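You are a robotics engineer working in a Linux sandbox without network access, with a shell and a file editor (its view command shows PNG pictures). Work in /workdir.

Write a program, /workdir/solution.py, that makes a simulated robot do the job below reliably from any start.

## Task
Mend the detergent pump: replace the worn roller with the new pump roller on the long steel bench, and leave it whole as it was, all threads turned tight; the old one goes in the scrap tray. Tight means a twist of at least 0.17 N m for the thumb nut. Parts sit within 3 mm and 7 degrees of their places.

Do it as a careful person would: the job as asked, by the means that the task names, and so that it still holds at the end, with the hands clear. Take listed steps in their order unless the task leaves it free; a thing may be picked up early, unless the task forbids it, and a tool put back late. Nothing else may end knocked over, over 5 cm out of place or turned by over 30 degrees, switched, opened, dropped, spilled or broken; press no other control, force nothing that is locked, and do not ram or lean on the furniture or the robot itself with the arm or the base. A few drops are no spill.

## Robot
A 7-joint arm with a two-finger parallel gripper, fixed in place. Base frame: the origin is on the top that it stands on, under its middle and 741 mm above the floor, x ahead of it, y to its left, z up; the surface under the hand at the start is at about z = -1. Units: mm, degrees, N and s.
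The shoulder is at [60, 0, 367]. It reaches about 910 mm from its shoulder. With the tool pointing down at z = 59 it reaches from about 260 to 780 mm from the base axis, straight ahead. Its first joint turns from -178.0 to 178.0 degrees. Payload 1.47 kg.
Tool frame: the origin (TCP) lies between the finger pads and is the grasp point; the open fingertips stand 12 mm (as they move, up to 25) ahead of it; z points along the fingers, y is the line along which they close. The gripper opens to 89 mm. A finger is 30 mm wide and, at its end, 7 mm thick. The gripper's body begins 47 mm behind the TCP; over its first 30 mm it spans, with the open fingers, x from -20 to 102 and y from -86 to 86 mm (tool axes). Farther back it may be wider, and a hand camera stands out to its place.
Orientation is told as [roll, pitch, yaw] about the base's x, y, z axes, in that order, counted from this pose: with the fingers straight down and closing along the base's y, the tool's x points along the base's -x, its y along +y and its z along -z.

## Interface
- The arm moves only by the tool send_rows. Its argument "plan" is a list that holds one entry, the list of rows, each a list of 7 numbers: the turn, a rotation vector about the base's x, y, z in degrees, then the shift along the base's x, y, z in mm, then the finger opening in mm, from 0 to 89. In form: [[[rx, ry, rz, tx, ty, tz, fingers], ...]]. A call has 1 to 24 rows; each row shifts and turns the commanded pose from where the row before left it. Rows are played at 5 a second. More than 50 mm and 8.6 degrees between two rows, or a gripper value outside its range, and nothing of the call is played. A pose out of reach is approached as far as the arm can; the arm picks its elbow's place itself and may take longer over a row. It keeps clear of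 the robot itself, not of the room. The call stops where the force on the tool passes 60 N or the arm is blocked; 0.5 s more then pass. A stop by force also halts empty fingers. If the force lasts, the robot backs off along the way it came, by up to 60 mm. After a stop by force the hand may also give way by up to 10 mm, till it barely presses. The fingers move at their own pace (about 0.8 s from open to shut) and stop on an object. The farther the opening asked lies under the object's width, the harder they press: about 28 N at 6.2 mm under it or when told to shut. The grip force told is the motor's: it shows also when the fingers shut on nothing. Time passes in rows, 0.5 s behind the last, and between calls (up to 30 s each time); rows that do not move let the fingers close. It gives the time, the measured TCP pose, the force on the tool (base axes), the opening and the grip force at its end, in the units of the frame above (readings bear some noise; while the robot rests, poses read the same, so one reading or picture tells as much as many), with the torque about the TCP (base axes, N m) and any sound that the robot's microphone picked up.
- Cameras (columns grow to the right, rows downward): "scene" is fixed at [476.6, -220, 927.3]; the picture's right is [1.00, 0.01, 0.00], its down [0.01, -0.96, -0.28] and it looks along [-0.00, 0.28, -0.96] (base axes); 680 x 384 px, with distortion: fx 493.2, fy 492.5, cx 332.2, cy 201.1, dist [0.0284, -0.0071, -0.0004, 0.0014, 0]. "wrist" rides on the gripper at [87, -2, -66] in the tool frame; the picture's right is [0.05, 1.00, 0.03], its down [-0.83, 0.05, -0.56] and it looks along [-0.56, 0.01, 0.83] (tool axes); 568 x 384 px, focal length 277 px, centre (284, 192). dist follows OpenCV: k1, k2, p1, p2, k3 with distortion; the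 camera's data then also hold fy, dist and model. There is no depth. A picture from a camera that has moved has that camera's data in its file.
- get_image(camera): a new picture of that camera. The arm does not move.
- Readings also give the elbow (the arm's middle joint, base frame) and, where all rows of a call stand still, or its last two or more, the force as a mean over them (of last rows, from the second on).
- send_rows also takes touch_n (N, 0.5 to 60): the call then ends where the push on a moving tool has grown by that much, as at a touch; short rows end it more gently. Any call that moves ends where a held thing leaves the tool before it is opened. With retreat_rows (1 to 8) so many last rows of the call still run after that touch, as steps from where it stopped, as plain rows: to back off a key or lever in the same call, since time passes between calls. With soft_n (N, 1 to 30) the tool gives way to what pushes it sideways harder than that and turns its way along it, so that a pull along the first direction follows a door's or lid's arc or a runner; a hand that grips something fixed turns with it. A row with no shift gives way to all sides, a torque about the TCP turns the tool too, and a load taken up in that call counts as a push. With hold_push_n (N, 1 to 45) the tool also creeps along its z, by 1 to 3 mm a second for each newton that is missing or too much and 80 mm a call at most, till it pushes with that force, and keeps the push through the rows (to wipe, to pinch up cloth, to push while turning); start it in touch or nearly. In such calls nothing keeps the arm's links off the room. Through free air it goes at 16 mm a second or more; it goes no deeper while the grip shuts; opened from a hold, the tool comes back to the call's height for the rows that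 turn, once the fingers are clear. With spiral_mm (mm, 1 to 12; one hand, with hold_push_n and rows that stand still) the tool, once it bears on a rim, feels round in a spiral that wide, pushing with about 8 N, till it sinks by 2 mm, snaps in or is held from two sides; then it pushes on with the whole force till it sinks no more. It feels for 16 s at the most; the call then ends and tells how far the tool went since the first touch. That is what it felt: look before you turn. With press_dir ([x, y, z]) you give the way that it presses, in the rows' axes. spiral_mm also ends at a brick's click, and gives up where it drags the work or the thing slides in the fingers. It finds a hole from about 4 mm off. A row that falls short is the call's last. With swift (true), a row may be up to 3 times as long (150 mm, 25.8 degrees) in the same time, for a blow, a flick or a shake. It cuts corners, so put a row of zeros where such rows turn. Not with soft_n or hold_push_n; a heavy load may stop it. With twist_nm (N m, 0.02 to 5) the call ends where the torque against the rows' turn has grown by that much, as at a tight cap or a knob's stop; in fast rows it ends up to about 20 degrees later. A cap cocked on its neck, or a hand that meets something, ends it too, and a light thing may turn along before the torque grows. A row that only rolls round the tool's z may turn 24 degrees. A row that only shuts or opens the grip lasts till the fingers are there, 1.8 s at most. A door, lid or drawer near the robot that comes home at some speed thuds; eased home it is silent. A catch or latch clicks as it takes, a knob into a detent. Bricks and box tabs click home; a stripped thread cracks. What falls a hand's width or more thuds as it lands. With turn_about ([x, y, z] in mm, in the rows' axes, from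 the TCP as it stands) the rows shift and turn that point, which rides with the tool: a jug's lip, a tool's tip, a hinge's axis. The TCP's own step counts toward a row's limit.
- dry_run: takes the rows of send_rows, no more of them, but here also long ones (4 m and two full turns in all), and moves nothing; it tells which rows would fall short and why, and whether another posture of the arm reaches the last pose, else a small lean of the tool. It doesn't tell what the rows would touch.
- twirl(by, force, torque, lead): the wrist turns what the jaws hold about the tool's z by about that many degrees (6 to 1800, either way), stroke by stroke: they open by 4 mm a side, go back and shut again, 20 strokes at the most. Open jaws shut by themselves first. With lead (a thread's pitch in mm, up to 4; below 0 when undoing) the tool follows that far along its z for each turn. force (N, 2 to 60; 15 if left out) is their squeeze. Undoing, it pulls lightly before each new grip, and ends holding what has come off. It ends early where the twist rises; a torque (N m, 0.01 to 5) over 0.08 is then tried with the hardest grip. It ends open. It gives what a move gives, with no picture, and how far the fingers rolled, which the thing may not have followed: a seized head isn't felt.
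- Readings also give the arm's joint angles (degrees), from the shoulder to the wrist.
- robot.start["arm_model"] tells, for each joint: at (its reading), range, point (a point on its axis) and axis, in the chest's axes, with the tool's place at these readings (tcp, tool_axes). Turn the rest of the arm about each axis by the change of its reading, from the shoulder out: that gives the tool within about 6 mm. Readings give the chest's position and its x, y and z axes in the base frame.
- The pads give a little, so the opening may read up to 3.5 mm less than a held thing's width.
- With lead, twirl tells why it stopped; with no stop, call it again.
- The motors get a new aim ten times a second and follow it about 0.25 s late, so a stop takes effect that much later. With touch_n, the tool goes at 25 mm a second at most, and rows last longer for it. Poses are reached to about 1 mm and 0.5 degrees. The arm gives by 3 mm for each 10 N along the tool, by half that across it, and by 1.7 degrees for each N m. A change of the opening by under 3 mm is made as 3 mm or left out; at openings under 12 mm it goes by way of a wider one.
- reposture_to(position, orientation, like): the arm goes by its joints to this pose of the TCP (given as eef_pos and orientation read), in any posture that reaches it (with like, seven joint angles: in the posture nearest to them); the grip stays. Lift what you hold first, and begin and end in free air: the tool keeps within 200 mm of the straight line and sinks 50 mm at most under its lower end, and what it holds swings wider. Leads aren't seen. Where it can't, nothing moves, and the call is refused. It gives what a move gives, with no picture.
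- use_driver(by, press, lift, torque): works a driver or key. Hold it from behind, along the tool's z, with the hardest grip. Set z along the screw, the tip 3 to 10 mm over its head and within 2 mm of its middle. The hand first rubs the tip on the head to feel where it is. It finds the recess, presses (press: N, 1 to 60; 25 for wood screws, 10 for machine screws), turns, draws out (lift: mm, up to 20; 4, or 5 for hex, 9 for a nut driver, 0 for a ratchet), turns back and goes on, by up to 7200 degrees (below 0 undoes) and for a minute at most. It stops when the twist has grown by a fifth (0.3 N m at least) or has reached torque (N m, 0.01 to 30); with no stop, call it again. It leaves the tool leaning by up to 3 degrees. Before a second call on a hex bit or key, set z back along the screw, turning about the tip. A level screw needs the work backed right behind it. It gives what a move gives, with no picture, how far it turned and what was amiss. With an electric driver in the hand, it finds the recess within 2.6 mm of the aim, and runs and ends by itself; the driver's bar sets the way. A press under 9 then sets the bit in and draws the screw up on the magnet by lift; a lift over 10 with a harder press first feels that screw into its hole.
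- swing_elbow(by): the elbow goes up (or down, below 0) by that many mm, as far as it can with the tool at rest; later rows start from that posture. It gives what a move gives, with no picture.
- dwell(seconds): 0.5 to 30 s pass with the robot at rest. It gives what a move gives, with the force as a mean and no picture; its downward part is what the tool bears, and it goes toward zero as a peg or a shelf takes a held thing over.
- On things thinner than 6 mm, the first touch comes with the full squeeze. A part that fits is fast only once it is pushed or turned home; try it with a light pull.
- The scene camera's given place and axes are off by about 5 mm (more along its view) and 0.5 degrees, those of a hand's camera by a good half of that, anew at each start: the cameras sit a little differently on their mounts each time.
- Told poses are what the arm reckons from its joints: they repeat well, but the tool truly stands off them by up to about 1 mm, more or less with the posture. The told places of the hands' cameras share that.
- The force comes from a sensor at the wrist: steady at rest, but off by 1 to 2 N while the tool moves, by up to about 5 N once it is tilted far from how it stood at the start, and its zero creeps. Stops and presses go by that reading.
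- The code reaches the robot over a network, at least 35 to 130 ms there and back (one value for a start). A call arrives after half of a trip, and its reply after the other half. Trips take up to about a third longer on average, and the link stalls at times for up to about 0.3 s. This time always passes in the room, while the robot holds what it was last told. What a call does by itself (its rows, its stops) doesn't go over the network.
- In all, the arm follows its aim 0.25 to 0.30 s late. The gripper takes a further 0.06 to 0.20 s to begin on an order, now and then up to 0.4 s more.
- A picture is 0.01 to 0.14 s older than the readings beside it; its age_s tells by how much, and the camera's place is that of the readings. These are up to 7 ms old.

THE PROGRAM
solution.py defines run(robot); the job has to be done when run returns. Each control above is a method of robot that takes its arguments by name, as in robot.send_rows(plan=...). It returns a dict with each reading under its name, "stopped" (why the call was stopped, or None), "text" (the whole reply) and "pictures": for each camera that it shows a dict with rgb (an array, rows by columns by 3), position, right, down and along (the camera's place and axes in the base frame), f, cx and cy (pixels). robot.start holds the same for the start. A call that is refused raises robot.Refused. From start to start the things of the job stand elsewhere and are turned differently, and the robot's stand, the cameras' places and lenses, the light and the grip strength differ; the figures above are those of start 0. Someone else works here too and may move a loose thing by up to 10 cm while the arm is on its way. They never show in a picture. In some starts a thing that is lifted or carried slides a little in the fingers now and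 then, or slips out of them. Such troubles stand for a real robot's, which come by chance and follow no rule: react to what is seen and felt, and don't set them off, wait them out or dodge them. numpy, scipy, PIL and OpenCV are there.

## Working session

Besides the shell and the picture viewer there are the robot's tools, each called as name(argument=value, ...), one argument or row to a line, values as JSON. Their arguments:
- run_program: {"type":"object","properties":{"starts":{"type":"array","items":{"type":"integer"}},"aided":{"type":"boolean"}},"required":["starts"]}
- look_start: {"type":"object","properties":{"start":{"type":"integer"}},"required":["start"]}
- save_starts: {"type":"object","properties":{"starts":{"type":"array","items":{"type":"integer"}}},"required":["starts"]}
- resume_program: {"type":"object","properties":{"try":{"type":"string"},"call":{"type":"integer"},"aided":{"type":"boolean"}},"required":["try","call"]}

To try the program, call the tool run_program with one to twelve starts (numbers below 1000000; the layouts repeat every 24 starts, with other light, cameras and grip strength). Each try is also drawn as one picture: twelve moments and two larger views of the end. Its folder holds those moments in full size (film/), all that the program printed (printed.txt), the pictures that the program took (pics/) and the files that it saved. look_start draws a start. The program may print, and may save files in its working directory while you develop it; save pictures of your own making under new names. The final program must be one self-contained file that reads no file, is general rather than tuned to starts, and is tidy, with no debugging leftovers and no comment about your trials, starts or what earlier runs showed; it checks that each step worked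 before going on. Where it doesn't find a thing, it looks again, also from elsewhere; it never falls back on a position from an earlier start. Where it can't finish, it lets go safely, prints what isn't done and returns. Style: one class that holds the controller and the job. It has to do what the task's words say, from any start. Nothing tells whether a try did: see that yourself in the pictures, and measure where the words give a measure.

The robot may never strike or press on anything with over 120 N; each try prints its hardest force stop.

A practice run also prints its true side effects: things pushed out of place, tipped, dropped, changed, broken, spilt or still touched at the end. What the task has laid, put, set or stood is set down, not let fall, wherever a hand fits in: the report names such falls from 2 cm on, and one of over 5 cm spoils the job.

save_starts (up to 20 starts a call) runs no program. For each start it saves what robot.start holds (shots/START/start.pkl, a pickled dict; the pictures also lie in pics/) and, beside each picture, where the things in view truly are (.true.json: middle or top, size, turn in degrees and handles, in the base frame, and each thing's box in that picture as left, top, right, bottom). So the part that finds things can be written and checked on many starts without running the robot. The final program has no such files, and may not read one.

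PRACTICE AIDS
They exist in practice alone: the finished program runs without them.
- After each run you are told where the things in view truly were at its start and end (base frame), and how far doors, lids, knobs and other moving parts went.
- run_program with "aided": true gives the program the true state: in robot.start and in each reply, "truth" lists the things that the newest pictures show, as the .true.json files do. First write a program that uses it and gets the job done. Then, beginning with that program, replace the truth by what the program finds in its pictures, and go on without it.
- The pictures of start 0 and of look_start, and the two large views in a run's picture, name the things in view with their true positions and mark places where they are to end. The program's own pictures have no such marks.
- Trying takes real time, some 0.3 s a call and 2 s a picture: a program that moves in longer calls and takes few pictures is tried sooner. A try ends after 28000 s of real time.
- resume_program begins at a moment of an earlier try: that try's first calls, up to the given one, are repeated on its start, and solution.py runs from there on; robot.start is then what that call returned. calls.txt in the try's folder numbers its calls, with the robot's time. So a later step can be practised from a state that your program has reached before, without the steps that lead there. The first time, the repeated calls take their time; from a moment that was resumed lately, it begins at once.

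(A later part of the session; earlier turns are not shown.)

View /workdir/runs/048_start72017/film.png

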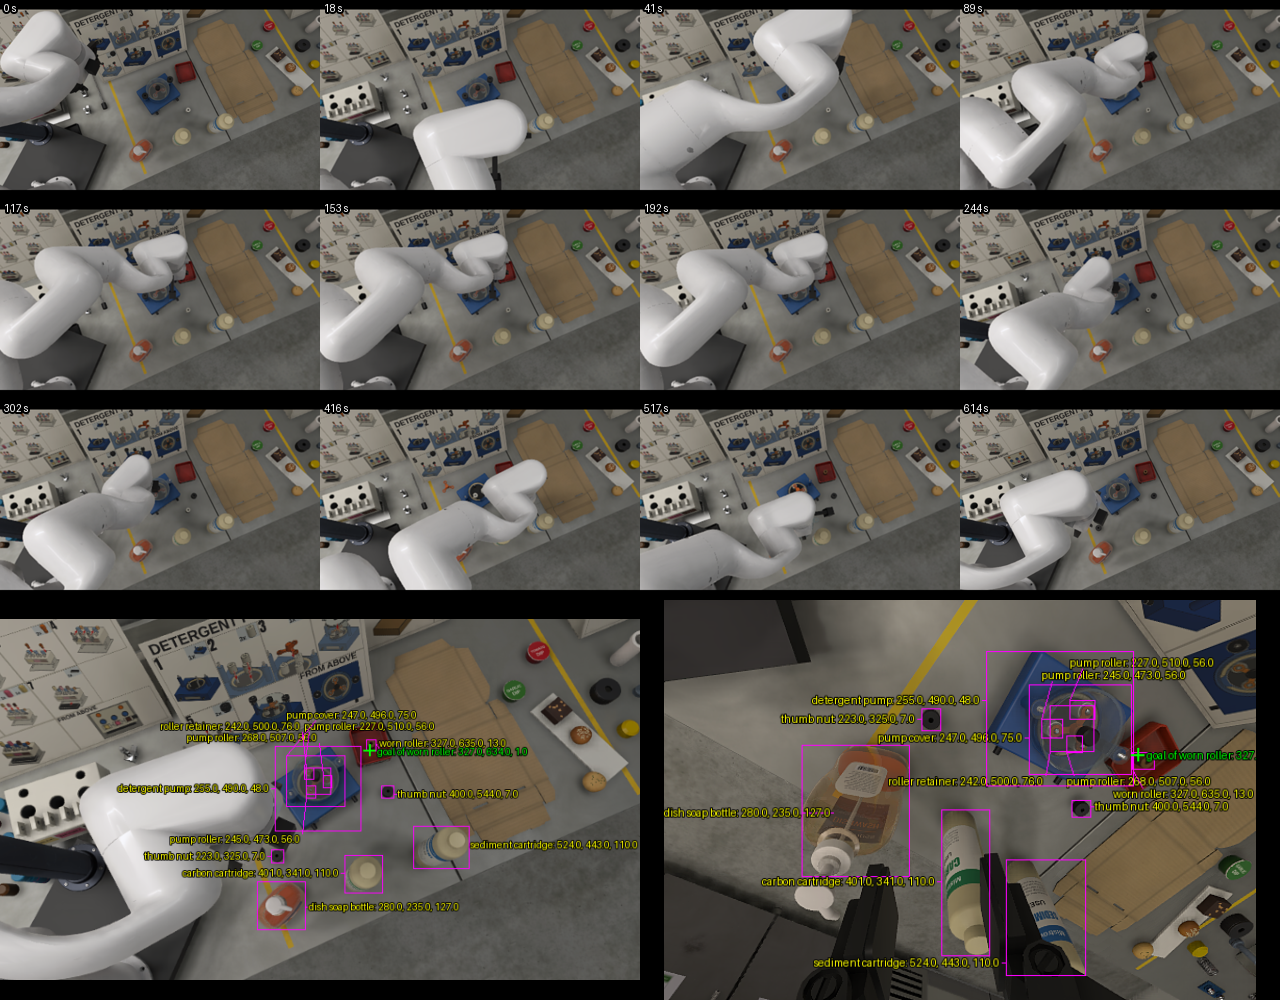

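```bash
cd /workdir && ls runs/048_start72017 runs/048_start72017/film; ls runs/048_start72017/pics | tail -12; tail -40 runs/048_start72017/calls.txt | cut -c1-260
```

```text
runs/048_start72017:
calls.txt
film
film.png
pics
printed.txt
solution.py

runs/048_start72017/film:
00_0s.png
01_18s.png
02_41s.png
03_89s.png
04_117s.png
05_153s.png
06_192s.png
07_244s.png
08_302s.png
09_416s.png
10_517s.png
11_614s.png
388_wrist.json
388_wrist.png
392_wrist.json
392_wrist.png
395_wrist.json
395_wrist.png
399_wrist.json
399_wrist.png
411_wrist.json
411_wrist.png
422_wrist.json
422_wrist.png
347 554.0 s send_rows
348 554.1 s get_image
349 556.6 s send_rows
350 557.5 s send_rows
351 557.6 s get_image
352 562.1 s send_rows
353 564.3 s send_rows
354 565.2 s send_rows
355 565.3 s get_image
356 566.6 s send_rows
357 567.7 s send_rows
358 569.1 s send_rows
359 570.1 s send_rows
360 573.6 s send_rows
361 575.4 s send_rows
362 576.4 s send_rows
363 577.3 s send_rows
364 578.1 s send_rows
365 579.0 s send_rows
366 579.1 s get_image
367 580.2 s send_rows
368 581.3 s send_rows
369 583.5 s send_rows
370 584.5 s send_rows
371 588.0 s send_rows
372 589.0 s send_rows
373 592.5 s send_rows
374 598.2 s send_rows
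375 599.5 s send_rows
376 600.3 s send_rows
377 600.5 s get_image
378 601.8 s send_rows
379 602.8 s send_rows
380 604.1 s send_rows
381 605.2 s send_rows
382 608.6 s send_rows
383 610.9 s send_rows
384 612.0 s send_rows
385 612.8 s send_rows
386 613.7 s send_rows
```

```bash
cd /workdir && sed -n 1,560p solution.py
```

```text
"""Replaces the worn roller of the detergent pump.

The pump is opened (thumb nuts, cover, retainer), the worn roller goes to the scrap tray, the
new one onto its pin, and the pump is closed and tightened. Parts are found by fitting their
outlines to the hand camera's pictures. Units: mm, degrees, N, N m.
"""
from contextlib import suppress
from itertools import product
from types import SimpleNamespace

import cv2
import numpy as np
from scipy import ndimage
from scipy.spatial.transform import Rotation as Rot

UP = np.array([0.0, 0.0, 1.0])
FINGERS_DOWN = np.diag([-1.0, 1.0, -1.0])
LIGHT, BLUE, FAINT = 0, 1, 2

# The pump at its nominal size, from the bench under its rotor; x runs through the studs.
BASE_LOW, BASE_HIGH = (-74.6, -63.0, -10.0), (74.6, 55.4, 43.0)
NOZZLE_X, NOZZLE_Y, NOZZLE_RADIUS, NOZZLE_TOP = 52.0, -71.0, 8.0, 27.0
WELL_RADIUS, WELL_TOP = 39.6, 53.3
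STUD_X, STUD_TOP, PITCH, THREAD = 59.6, 100.5, 1.0, 5.8
POST_RADIUS, POST_TOP = 7.6, 88.8
PIN_CIRCLE, PIN_ANGLES, PIN_TOP = 23.1, (90.0, 210.0, 330.0), 75.5
ROLLER_TOP, ROLLER_RADIUS, ROLLER_HEIGHT, ROLLER_BORE = 69.1, 9.6, 23.0, 3.15
HUB_TOP, HUB_RADIUS, HUB_HEIGHT, RETAINER_HEIGHT, EYE_RADIUS, EYE_BORE = 85.6, 7.5, 12.55, 16.5, 7.1, 3.45
KNOB_TOP, KNOB_RADIUS, KNOB_HEIGHT = 110.1, 9.5, 16.0
COVER_RADIUS, COVER_HEIGHT, EAR_RADIUS, EAR_BORE = 47.4, 67.8, 10.7, 3.85
NUT_TOP, NUT_RADIUS, NUT_HEAD, NUT_HEIGHT, NUT_BORE, NUT_COLLAR = 113.3, 12.3, 12.9, 19.5, 3.3, 8.0
NUT_RESTS = (90.0, NUT_RADIUS), (58.0, 13.8)
TRAY_HALF, TRAY_HEIGHT, TRAY_FLOOR = (40.0, 45.0), 28.0, 4.0

# The arm: the wrist lies inward of the TCP and behind it, and keeps within a span of the shoulder.
SHOULDER = np.array([60.0, 0.0, 367.0])
WRIST_INWARD, WRIST_BEHIND, WRIST_FOLDED, WRIST_SPAN = 76.0, 247.0, 170.0, 628.0
NEAREST, WIDEST_SWING, WRIST_RANGE = 270.0, 97.0, 145.0

BENCH_GUESS = -5.0                      # the bench's height until it is measured
HIGH, SURVEY_HEIGHT = 335.0, 400.0      # heights of the TCP for crossing the bench and for mapping it
LEANS = (*range(0, 33, 4), -8, -16)     # leans of the tool for a grasp, the preferred first
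ASIDES = (0, 8, -8, 12, -12)            # spots of the pads for a grasp, from their middle to their edges
LEAN_BACK, LEAN_OUT = -25.0, 45.0       # leans at which a toppled part is best taken and set down
CELL, BARE = 3.0, -100.0                # the map's cell size, and its height for an empty cell
LEVELS = np.arange(-10.0, 300.0, 10.0)  # heights over the bench at which the room is charted
SEEN = 0.65                             # the share of an outline that has to show in a search
PRESS = 3.8                             # how far the hand bears down on a nut to keep the pump still
TIGHT = 0.26                            # 0.17 N m and a margin for the sensor's noise
TRIES = 4                               # attempts at each step


# ---------------------------------------------------------------- geometry and cameras

def rz(deg):
    c, s = np.cos(np.radians(deg)), np.sin(np.radians(deg))
    return np.array([[c, -s, 0.0], [s, c, 0.0], [0.0, 0.0, 1.0]])


def rotation(vector):
    return Rot.from_rotvec(np.asarray(vector, float), degrees=True).as_matrix()


def wrap(deg, period=360.0):
    return (deg + period / 2) % period - period / 2


def ramp(value, low, high):
    return np.clip((value - low) / (high - low), 0, 1)


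def bearing(v):
    return float(np.degrees(np.arctan2(v[1], v[0])))


def unit(v):
    return v / np.maximum(np.linalg.norm(v, axis=-1, keepdims=True), 1e-9)


def apart(a, b):
    """Distance between two points as seen from above."""
    return float(np.hypot(a[0] - b[0], a[1] - b[1]))


def tool_axes(heading, lean=0.0):
    """The camera's side of the tool faces the heading; lean swings the fingers that way."""
    return rz(heading + 180) @ FINGERS_DOWN @ rotation([0, lean, 0])


def azimuth(place):
    return bearing(place - SHOULDER)


def within_reach(place):
    """The nearest place at that height where the arm can easily hold the tool upright."""
    farthest = np.sqrt(WRIST_SPAN ** 2 - (place[2] + WRIST_BEHIND - SHOULDER[2]) ** 2) + WRIST_INWARD
    radius = np.clip(apart(place, SHOULDER), NEAREST, farthest)
    swing = np.clip(azimuth(place), -WIDEST_SWING, WIDEST_SWING)
    return SHOULDER + rz(swing) @ [radius, 0, place[2] - SHOULDER[2]]


def wrist_places(places, heading, lean):
    fingers = tool_axes(heading, lean)[:, 2]
    flange = places - WRIST_BEHIND * fingers - SHOULDER
    return SHOULDER + flange - WRIST_INWARD * unit(flange - np.multiply.outer(flange @ fingers, fingers))


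def reaches(places, heading, lean, stretch=1.0):
    """Whether the arm can come down to these poses, neither overstretched nor folded against itself."""
    wrist = wrist_places(places, heading, lean) - SHOULDER
    folded = np.linalg.norm(wrist[..., :2], axis=-1) < WRIST_FOLDED + np.clip(1.5 * lean, 0, 40)
    return ~folded & (np.linalg.norm(wrist, axis=-1) <= WRIST_SPAN + stretch)


def make_view(picture, fix=None):
    """A picture with its camera and the channels in which edges are sought."""
    rgb = cv2.GaussianBlur(np.asarray(picture["rgb"], np.float32), (0, 0), 0.6)
    axes = np.array([picture["right"], picture["down"], picture["along"]], float)
    view = {
        "rgb": rgb,
        "channels": np.dstack([rgb.mean(2), rgb[..., 2] - rgb[..., 0]]),
        "told": (np.array(picture["position"], float), axes),
        "focal": np.array([picture["f"], picture.get("fy", picture["f"])], float),
        "centre": np.array([picture["cx"], picture["cy"]], float) - 0.5,
        "dist": picture.get("dist"),
        "hidden": np.zeros(rgb.shape[:2], np.uint8),
    }
    return corrected(view, np.zeros(6) if fix is None else fix)


def corrected(view, fix):
    """The view with its camera shifted by fix[:3] and turned by fix[3:], in camera axes."""
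    eye, axes = view["told"]
    return dict(view, eye=eye + axes.T @ fix[:3], axes=rotation(fix[3:]) @ axes)


def project(view, points):
    q = (np.asarray(points, float) - view["eye"]) @ view["axes"].T
    xy = np.clip(q[..., :2] / np.maximum(q[..., 2:], 1e-3), -2.0, 2.0)
    if view["dist"] is not None:
        k1, k2, p1, p2, k3 = view["dist"]
        x, y = xy[..., 0], xy[..., 1]
        r2 = np.minimum(x * x + y * y, 1.5)
        gain = 1 + r2 * (k1 + r2 * (k2 + r2 * k3))
        xy = np.stack([x * gain + 2 * p1 * x * y + p2 * (r2 + 2 * x * x),
                       y * gain + 2 * p2 * x * y + p1 * (r2 + 2 * y * y)], -1)
    return xy * view["focal"] + view["centre"]


def sample(image, pixels, outside=0.0):
    flat = np.asarray(pixels, np.float32).reshape(-1, 2)
    grid = np.pad(flat, ((0, -len(flat) % 1024), (0, 0))).reshape(-1, 1024, 2)
    values = cv2.remap(image, grid, None, cv2.INTER_LINEAR, borderValue=(outside,) * 4)
    return values.reshape(-1, *image.shape[2:])[:len(flat)].reshape(pixels.shape[:-1] + image.shape[2:])


def in_sight(view, pixels, border=3):
    size = np.array(view["rgb"].shape[1::-1])
    inside = np.all((pixels > border) & (pixels < size - 1 - border), -1)
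    return inside & (sample(view["hidden"], pixels) == 0)


def hide(view, blocks):
    """The view with what lies behind these blocks, each given by its corners, marked as hidden."""
    mask = view["hidden"].copy()
    for corners in blocks:
        cv2.fillConvexPoly(mask, cv2.convexHull(np.round(project(view, corners)).astype(np.int32)), 255)
    return dict(view, hidden=mask)


def ground_grid(centre, half, step, z):
    ticks = np.arange(-half, half + step / 2, step)
    x, y = np.meshgrid(centre[0] + ticks, centre[1] + ticks)
    return np.dstack([x, y, np.full(x.shape, float(z))])


# ---------------------------------------------------------------- outlines and their fit
# An outline has a row for each edge point: place, tangent, outward direction, channel,
# polarity (1: the channel is higher inside, -1: lower, 0: either) and whether it shows.

def edge_rows(place, tangent, outward, channel, polarity, shows=True):
    rows = np.empty((len(place), 12))
    rows[:, 0:3], rows[:, 3:6], rows[:, 6:9] = place, tangent, outward
    rows[:, 9], rows[:, 10], rows[:, 11] = channel, polarity, shows
    return rows


def rim(centre, radius, channel, polarity, count=32):
    angle = np.arange(count) * 2 * np.pi / count
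    c, s, zero = np.cos(angle), np.sin(angle), np.zeros(count)
    outward = np.stack([c, s, zero], 1)
    return edge_rows(centre + radius * outward, np.stack([-s, c, zero], 1), outward, channel, polarity)


def flanks(top, radius, height, eye, channel, polarity, count=6):
    towards = (eye - top)[:2]
    spread = np.arccos(min(1.0, radius / max(np.hypot(*towards), 1e-6)))
    angle = np.repeat(np.arctan2(towards[1], towards[0]) + np.array([-spread, spread]), count)
    outward = np.stack([np.cos(angle), np.sin(angle), 0 * angle], 1)
    drop = np.tile(np.linspace(0.1, 0.9, count), 2)[:, None] * height * UP
    return edge_rows(top + radius * outward - drop, UP, outward, channel, polarity, spread > 1.1)


def drum(radius, height, bevel, eye, channel, polarity, foot=True):
    """A cylinder that hangs from the origin: its top rim, its flanks and the near side of its foot."""
    upper = rim(-bevel * UP, radius - bevel, channel, polarity)
    lower = rim((bevel - height) * UP, radius - bevel, channel, polarity)
    sight = unit(eye - upper[:, :3])
    facing = np.sum(sight * upper[:, 6:9], 1)
    grazing = bevel * unit(upper[:, 6:9] * sight[:, 2:] - np.outer(facing, UP))
    near = facing > 0.12
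    upper[:, :3] += np.where(near[:, None], bevel * UP, grazing)
    upper[near, 9:11] = LIGHT, 1
    upper[:, 11] = near | (facing < 0.0)
    lower[:, :3] += grazing
    lower[:, 11] = near & foot
    return np.vstack([upper, lower, flanks(0 * UP, radius, height, eye, channel, polarity)])


def slab(low, high, fillet, eye, channel, polarity, count=16):
    """The silhouette of a box with rounded edges, without its lower edges."""
    low, high = np.array(low, float) + fillet, np.array(high, float) - fillet
    rows = []
    for along in range(3):
        a, b = (along + 1) % 3, (along + 2) % 3
        for side_a, side_b in ((1, 1), (1, -1), (-1, 1), (-1, -1)):
            side = np.zeros(3)
            side[a], side[b] = side_a, side_b
            if side[2] < 0:
                continue
            place = np.tile(np.where(side > 0, high, low), (count if along < 2 else count // 3, 1))
            place[:, along] = np.linspace(low[along] + 1, high[along] - 1, len(place))
            sight = place[0] - eye
            outward = np.zeros(3)
            outward[a], outward[b] = -sight[b], sight[a]
            outward = unit(outward * np.sign(outward @ side))
            shows = outward[a] * side_a > 0 and outward[b] * side_b > 0
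            rows.append(edge_rows(place + fillet * outward, np.eye(3)[along], outward, channel, polarity, shows))
    return np.vstack(rows)


def placed(model, view, origin, axes, scale):
    """A model's outline in the base frame, as that view would see it."""
    rows = model(axes.T @ (view["eye"] - origin) / scale)
    rows[:, :9] = (rows[:, :9].reshape(-1, 3) @ axes.T).reshape(-1, 9)
    rows[:, :3] = origin + scale * rows[:, :3]
    return rows


def image_normals(view, rows):
    pixels = project(view, rows[:, :3])
    tangent = unit(project(view, rows[:, :3] + 0.1 * rows[:, 3:6]) - pixels)
    normal = tangent[:, ::-1] * [1, -1]
    outward = project(view, rows[:, :3] + 0.1 * rows[:, 6:9]) - pixels
    return pixels, normal * np.where(np.sum(normal * outward, 1) < 0, -1, 1)[:, None]


def edge_strength(view, rows, pixels, normal):
    """The step of each row's channel across the edge, and the step that counts as a clear one."""
    inner = sample(view["channels"], pixels - 0.8 * normal)
    outer = sample(view["channels"], pixels + 0.8 * normal)
    step = np.where(rows[:, 9] == BLUE, (inner - outer)[..., 1], (inner - outer)[..., 0])
    step = np.where(rows[:, 10] == 0, np.abs(step), step * rows[:, 10])
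    return step, (2.5 + 0.02 * (inner + outer)[..., 0]) * np.where(rows[:, 9] == FAINT, 0.5, 1.0)


def match_edges(view, rows, span):
    """For each row the nearby edge in the picture (span in pixels), its normal and a weight."""
    pixels, normal = image_normals(view, rows)
    offsets = np.arange(-span - 0.5, span + 0.6, 0.5)
    step, clear = edge_strength(view, rows, pixels + offsets[:, None, None] * normal, normal)
    peak = (step[1:-1] >= step[:-2]) & (step[1:-1] >= step[2:])
    merit = np.sqrt(np.maximum(step / clear, 0))[1:-1] * peak
    best = np.argmax(merit * np.exp(-0.5 * (offsets[1:-1, None] / (0.7 * span)) ** 2), 0)
    index = np.arange(len(rows))
    before, here, after = (step[best + k, index] for k in range(3))
    shift = np.clip(0.5 * (after - before) / np.maximum(2 * here - before - after, 1e-6), -1, 1)
    found = pixels + (offsets[best + 1] + 0.5 * shift)[:, None] * normal
    visible = (rows[:, 11] > 0) & in_sight(view, pixels)
    weight = np.clip(merit[best, index] ** 2 - 0.5, 0, 1) * visible * in_sight(view, found)
    return found, normal, weight, visible


def fit(scene, guess, spread, spans=(6, 3, 2), prior=None):
    """Fits the parameters of scene(x), a list of (view, outline), to the pictures' edges.

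    Returns them, and for each outline the share of its visible points that lie on an edge.
    """
    x = np.array(guess, float)
    prior = x.copy() if prior is None else np.asarray(prior, float)
    spread = np.asarray(spread, float)

    def misses(at):
        pixels = np.vstack([project(view, rows[:, :3]) for view, rows in scene(at)])
        return np.sum((pixels - found) * normal, 1)

    for span in spans:
        matches = [match_edges(view, rows, span) for view, rows in scene(x)]
        found, normal, weight, visible = (np.concatenate(part) for part in zip(*matches))
        miss = misses(x)
        slope = np.stack([(misses(x + 1e-3 * step) - miss) / 1e-3 for step in np.diag(spread)], 1)
        change = np.zeros(len(x))
        for tolerance in np.geomspace(0.6 * span, 0.2 * span, 8):
            trust = weight / (1 + ((miss + slope @ change) / tolerance) ** 2) ** 2
            change = -np.linalg.solve(slope.T @ (trust[:, None] * slope) + np.eye(len(x)),
                                      slope.T @ (trust * miss) + (x - prior) / spread)
        x += change * spread
    cuts = np.cumsum([len(match[2]) for match in matches])[:-1]
    good = np.split(weight * (np.abs(misses(x)) < 1.0), cuts)
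    return x, [g.sum() / max(v.sum(), 12) for g, v in zip(good, np.split(visible, cuts))]


def agreed(shares):
    """The share that two views at least, and half of them, bear out."""
    return sorted(shares)[-min(len(shares), max(2, len(shares) // 2))]


# ---------------------------------------------------------------- the things' outlines
# A loose part has its origin in the middle of its top face.

def moved(model, origin):
    def outline(eye):
        rows = model(eye - origin)
        rows[:, :3] += origin
        return rows
    return outline


def pin_place(angle, z):
    return rz(angle) @ np.array([PIN_CIRCLE, 0.0, z])


def base_outline(eye):
    rows = slab(BASE_LOW, BASE_HIGH, 4.2, eye, BLUE, 1)
    rows[rows[:, 2] < 8, 11] = 0
    return np.vstack([rows, rim(WELL_TOP * UP, WELL_RADIUS, BLUE, -1)])


def posts_outline(eye):
    return np.vstack([flanks(np.array([x, 0, POST_TOP - 2]), POST_RADIUS, 42, eye, LIGHT, -1, 8)
                      for x in (-STUD_X, STUD_X)])


def nut_outline(eye):
    return np.vstack([drum(NUT_RADIUS, NUT_HEAD, 0.95, eye, LIGHT, -1), rim(0 * UP, NUT_BORE, LIGHT, -1, 16)])


def knob_outline(eye):
    return drum(KNOB_RADIUS, KNOB_HEIGHT - 1, 0.0, eye, LIGHT, -1)


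def cover_outline(eye):
    rows = [knob_outline(eye), rim(-KNOB_HEIGHT * UP, COVER_RADIUS, FAINT, 0)]
    for x in (-STUD_X, STUD_X):
        middle = np.array([x, 0.0, -KNOB_HEIGHT])
        ear = rim(middle, EAR_RADIUS, FAINT, 0)
        ear[:, 11] = np.hypot(ear[:, 0], ear[:, 1]) > COVER_RADIUS + 5
        hole = rim(middle, EAR_BORE, FAINT, 0, 16)
        rows += [ear, hole]
    return np.vstack(rows)


def retainer_outline(eye):
    rows = [drum(HUB_RADIUS, HUB_HEIGHT, 0.8, eye, BLUE, -1, foot=False)]
    for angle in PIN_ANGLES:
        middle = pin_place(angle, -HUB_HEIGHT)
        ring = rim(middle, EYE_RADIUS, BLUE, -1, 24)
        ring[:, 11] = ring[:, 6:8] @ unit(middle[:2]) > -0.7
        near = np.sum((eye - ring[:, :3]) * ring[:, 6:9], 1) > 0
        ring[near, 2] -= 2.65
        rows += [ring, rim(middle, EYE_BORE, BLUE, 1, 12)]
    return np.vstack(rows)


def roller_outline(eye):
    return np.vstack([drum(ROLLER_RADIUS, ROLLER_HEIGHT - 1.3, 0.1, eye, LIGHT, 0),
                      rim(0 * UP, ROLLER_BORE, LIGHT, -1, 16)])


def upturned_nut_outline(eye):
    step = NUT_HEIGHT - NUT_HEAD
    head = moved(lambda at: drum(NUT_RADIUS, NUT_HEAD, 0.95, at, LIGHT, -1), -step * UP)
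    return np.vstack([head(eye), drum(NUT_COLLAR, step, 0.5, eye, FAINT, 0), rim(0 * UP, NUT_BORE, LIGHT, -1, 16)])


def lying_outline(drums, polarity, tip):
    """A stack of cylinders (radius, from, to), the uppermost first, tipped over towards x by that angle."""
    axes = rotation([0, tip, 0])

    def outline(eye):
        eye, rows = axes.T @ eye, []
        for index, (radius, low, high) in enumerate(drums):
            rows.append(flanks(high * UP, radius, high - low, eye, LIGHT, polarity, int((high - low) / 2)))
            for end, way in ((low, -1), (high, 1))[:1 if index else 2]:
                ring = rim((end - 0.3 * way) * UP, radius - 0.5, LIGHT, polarity)
                ring[:, 11] = (np.sum((eye - ring[:, :3]) * ring[:, 6:9], 1) > 0) != (way * (eye[2] - end) > 0)
                ring[:, 8] = way
                rows.append(ring)
        rows = np.vstack(rows)
        rows[:, :9] = (rows[:, :9].reshape(-1, 3) @ axes.T).reshape(-1, 9)
        return rows
    return outline


def tray_outline(eye):
    rows = []
    for turn in range(4):
        outward, along = rz(90 * turn).T[:2]
        places = TRAY_HALF[turn % 2] * outward + np.outer(np.linspace(-30, 30, 14), along)
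        rows.append(edge_rows(places, along, outward, BLUE, -1, (eye - places) @ outward < 0.25 * eye[2]))
    return np.vstack(rows)


def fingertip(opening):
    """How far the fingertips stand ahead of the TCP."""
    return float(np.interp(opening, (0, 18, 30, 45, 65, 89), (24.3, 24.9, 24.6, 23.2, 19.5, 12.0)))


def pinch_point(lean, aside=0.0):
    """The spot of the pads that comes lowest at that lean, or one that far aside, in the tool frame."""
    return np.array([aside or -0.28 * lean, 0.0, 18.0])


def finger_blocks(opening):
    """The corners of the fingers and their knuckles, in the tool frame."""
    tip, inner = fingertip(opening), opening / 2
    blocks = (((15.5, inner, inner + 8, tip + 1), (15.5, inner, inner + 15, tip - 45)),
              ((16, inner + 8, inner + 26, tip - 38), (20, 14, inner + 45, -70)))
    return np.array([[(sx * x, side * y, z) for x, *ys, z in block for y in ys for sx in (-1, 1)]
                     for block in blocks for side in (-1, 1)])


def hand_discs(opening):
    """The hand's underside as level discs: x, y, z in the tool frame, and radius."""
    half, tip = opening / 2, fingertip(opening)
    finger = np.array([(-8, half + 3, tip, 8), (8, half + 3, tip, 8), (0, half + 2, 0, 16),
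                       (0, half + 18, -15, 18), (0, half + 26, -45, 22)])
    body = [(0, 0, -47, 28), (0, 0, -75, 45), (0, 0, -130, 52), (-38, 0, -88, 22),
            (45, 0, -50, 22), (85, 0, -47, 24), (108, 0, -60, 24)]
    return np.vstack([finger, finger * [1, -1, 1, 1], body])


def make_fall(outline, height, tip, period):
    """A way in which a part lies when it is tipped over by that angle, its outline's origin that high.

    leans are the grips from which the hand can turn it back so far that it settles nearer to upright.
    """
    leans = [lean for lean in (LEAN_BACK, -16, -8, 0) if LEAN_OUT - lean >= min(tip, 90) * 2 / 3]
    return SimpleNamespace(outline=outline, height=height, tip=tip, period=period, leans=leans, yaw=0.0)


def make_part(name, outline, colour, radius, height, seat, entry, depth=13.0, period=0, discs=(), falls=()):
    """A loose part. It meets its pins at the height entry over its seat.

    It is gripped that deep, and aside from the middle of the pads where room is short.
    where is "pump" (proud of its seat by that much), "hand", "bench", "tray", "toppled" or "lost".
    """
    return SimpleNamespace(
        name=name, outline=outline, colour=colour, radius=radius, height=height, seat=seat, entry=entry,
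        depth=depth, period=period, discs=np.array([(0, 0, radius), *discs], float), falls=falls,
        where="pump", proud=0.0, aside=0.0, top=None, yaw=0.0, fall=None, spot=None, tried=[])


def make_nut(x):
    half = NUT_HEAD / 2
    drums = (NUT_RADIUS, -half, half), (NUT_COLLAR, half - NUT_HEIGHT, -half)
    falls = [make_fall(lying_outline(drums, -1, tip), height, tip, 360) for tip, height in NUT_RESTS]
    falls.append(make_fall(upturned_nut_outline, NUT_HEIGHT, 180, 0))
    return make_part("thumb nut", nut_outline, "black", NUT_RADIUS, NUT_HEIGHT, np.array([x, 0, NUT_TOP]),
                     STUD_TOP + NUT_HEIGHT - NUT_TOP, falls=falls)


def make_roller(name, colour):
    lying = lying_outline([(ROLLER_RADIUS, -ROLLER_HEIGHT / 2, ROLLER_HEIGHT / 2)], 0, 90)
    return make_part(name, roller_outline, colour, ROLLER_RADIUS, ROLLER_HEIGHT, None,
                     PIN_TOP + ROLLER_HEIGHT - ROLLER_TOP, falls=[make_fall(lying, ROLLER_RADIUS, 90, 180)])


def make_cover():
    return make_part("cover", cover_outline, "black", KNOB_RADIUS, COVER_HEIGHT, KNOB_TOP * UP, STUD_TOP - POST_TOP,
                     period=180, discs=[(0, 0, COVER_RADIUS), (STUD_X, 0, EAR_RADIUS), (-STUD_X, 0, EAR_RADIUS)])


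def make_retainer():
    eyes = [(*pin_place(angle, 0)[:2], EYE_RADIUS) for angle in PIN_ANGLES]
    return make_part("retainer", retainer_outline, "orange", HUB_RADIUS, RETAINER_HEIGHT, HUB_TOP * UP,
                     PIN_TOP - ROLLER_TOP, depth=10.0, period=120, discs=eyes)


# ---------------------------------------------------------------- finding things by colour

def colour_maps(view):
    """How much of each colour a pixel has (0 to 1), with the colour cast taken out."""
    tones = np.log(view["rgb"] + 5.0)
    light = tones.mean(2)
    plain = (light > np.percentile(light, 35)) & (np.ptp(tones, axis=2) < 0.45)
    tones -= np.median(tones[plain] if plain.sum() > 500 else tones.reshape(-1, 3), axis=0)
    r, g, b = np.moveaxis(tones, 2, 0)
    yellow = (g - b) - 0.6 * (r - g)
    around = cv2.medianBlur(view["channels"][..., LIGHT].astype(np.uint8), 41)
    return {
        "blue": ramp(b - r, 0.35, 0.65),
        "red": ramp(r - g, 0.42, 0.6) * ramp(yellow, 0.2, 0.05),
        "orange": ramp(r - b, 0.35, 0.6) * ramp(r - g, 0.25, 0.38) * ramp((g - b) - 0.3 * (r - g), -0.1, 0.02),
        "brown": ramp(g, -0.25, -0.5) * ramp(r - b, 0.2, 0.35) * ramp(yellow, -0.06, 0.04) * ramp(r - g, 0.6, 0.45),
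        "white": ramp(light - np.log(around + 5.0), 0.0, 0.3) * ramp(np.ptp(tones, axis=2), 0.35, 0.2),
        "black": ramp(tones.max(2), -0.4, -0.8) * ramp(np.ptp(tones, axis=2), 0.6, 0.35),
    }


def pump_candidates(view, centre, half):
    """Rough places of the pump in a picture from afar: (score, origin, yaw), the best first."""
    colours, step = colour_maps(view), 5.0

    def layer(name, z):
        return sample(colours[name], project(view, ground_grid(centre, half, step, z)))

    grid = ground_grid(centre, half, step, BENCH_GUESS)
    top = layer("blue", BENCH_GUESS + BASE_HIGH[2])
    around = np.minimum(top, layer("blue", BENCH_GUESS))
    black = cv2.dilate(cv2.blur(layer("black", BENCH_GUESS + NUT_TOP - 6), (3, 3)), np.ones((2, 2)))
    tray = cv2.dilate(cv2.blur(layer("red", BENCH_GUESS + 15), (13, 13)), np.ones((41, 41)))
    cells = ground_grid((0, 0), 170, step, 0)
    yaws, scores = np.arange(0, 360, 7.5), []
    for yaw in yaws:
        x, y, _ = np.moveaxis(cells @ rz(yaw), 2, 0)
        beyond = np.maximum(np.abs(x) - BASE_HIGH[0], np.maximum(y - BASE_HIGH[1], BASE_LOW[1] - y))
        knobs = np.hypot(np.minimum(np.abs(x), np.abs(np.abs(x) - STUD_X)), y) < 6
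        terms = ((top, (beyond < -2) & (np.hypot(x, y) > 46), 1.0), (top, np.hypot(x, y) < 30, -0.3),
                 (around, (beyond > 4) & (beyond < 22), -1.0), (black, knobs, 0.5),
                 (tray, np.hypot(x - 155, y) < 12, 0.25))
        scores.append(sum(cv2.filter2D(image, -1, (gain * mask / mask.sum()).astype(np.float32))
                          for image, mask, gain in terms))
    best, turn = np.max(scores, 0), np.argmax(scores, 0)
    best[np.hypot(grid[..., 0], grid[..., 1]) > 800] = 0
    peaks = np.argwhere((best == ndimage.maximum_filter(best, 25)) & (best > 0.6))
    return sorted(((best[i, j], grid[i, j], yaws[turn[i, j]]) for i, j in peaks), key=lambda c: -c[0])


def seen_colour(views, colour, grid):
    """How much of that colour the views agree to see at each point of a level grid."""
    layers = []
    for view in views:
        pixels = project(view, grid)
        layers.append(np.ma.array(sample(colour_maps(view)[colour], pixels), mask=~in_sight(view, pixels)))
    return np.ma.median(np.ma.stack(layers), axis=0).filled(0).astype(np.float32)


def colour_spots(views, colour, centre, half, radius):
    """Places at the level of centre where a patch of that colour and size shows, the clearest first."""
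    step = radius / 6
    grid = ground_grid(centre, half, step, centre[2])
    distance = np.linalg.norm(ground_grid((0, 0), 2 * radius, step, 0), axis=2) / radius
    inside, outside = distance < 1, (distance > 1.4) & (distance < 2)
    score = cv2.filter2D(seen_colour(views, colour, grid), -1, inside / inside.sum() - outside / outside.sum())
    peaks = np.argwhere((score == ndimage.maximum_filter(score, 13)) & (score > 0.12))
    return [grid[i, j] for i, j in sorted(peaks, key=lambda peak: -score[tuple(peak)])]


# ---------------------------------------------------------------- what stands on the bench
```

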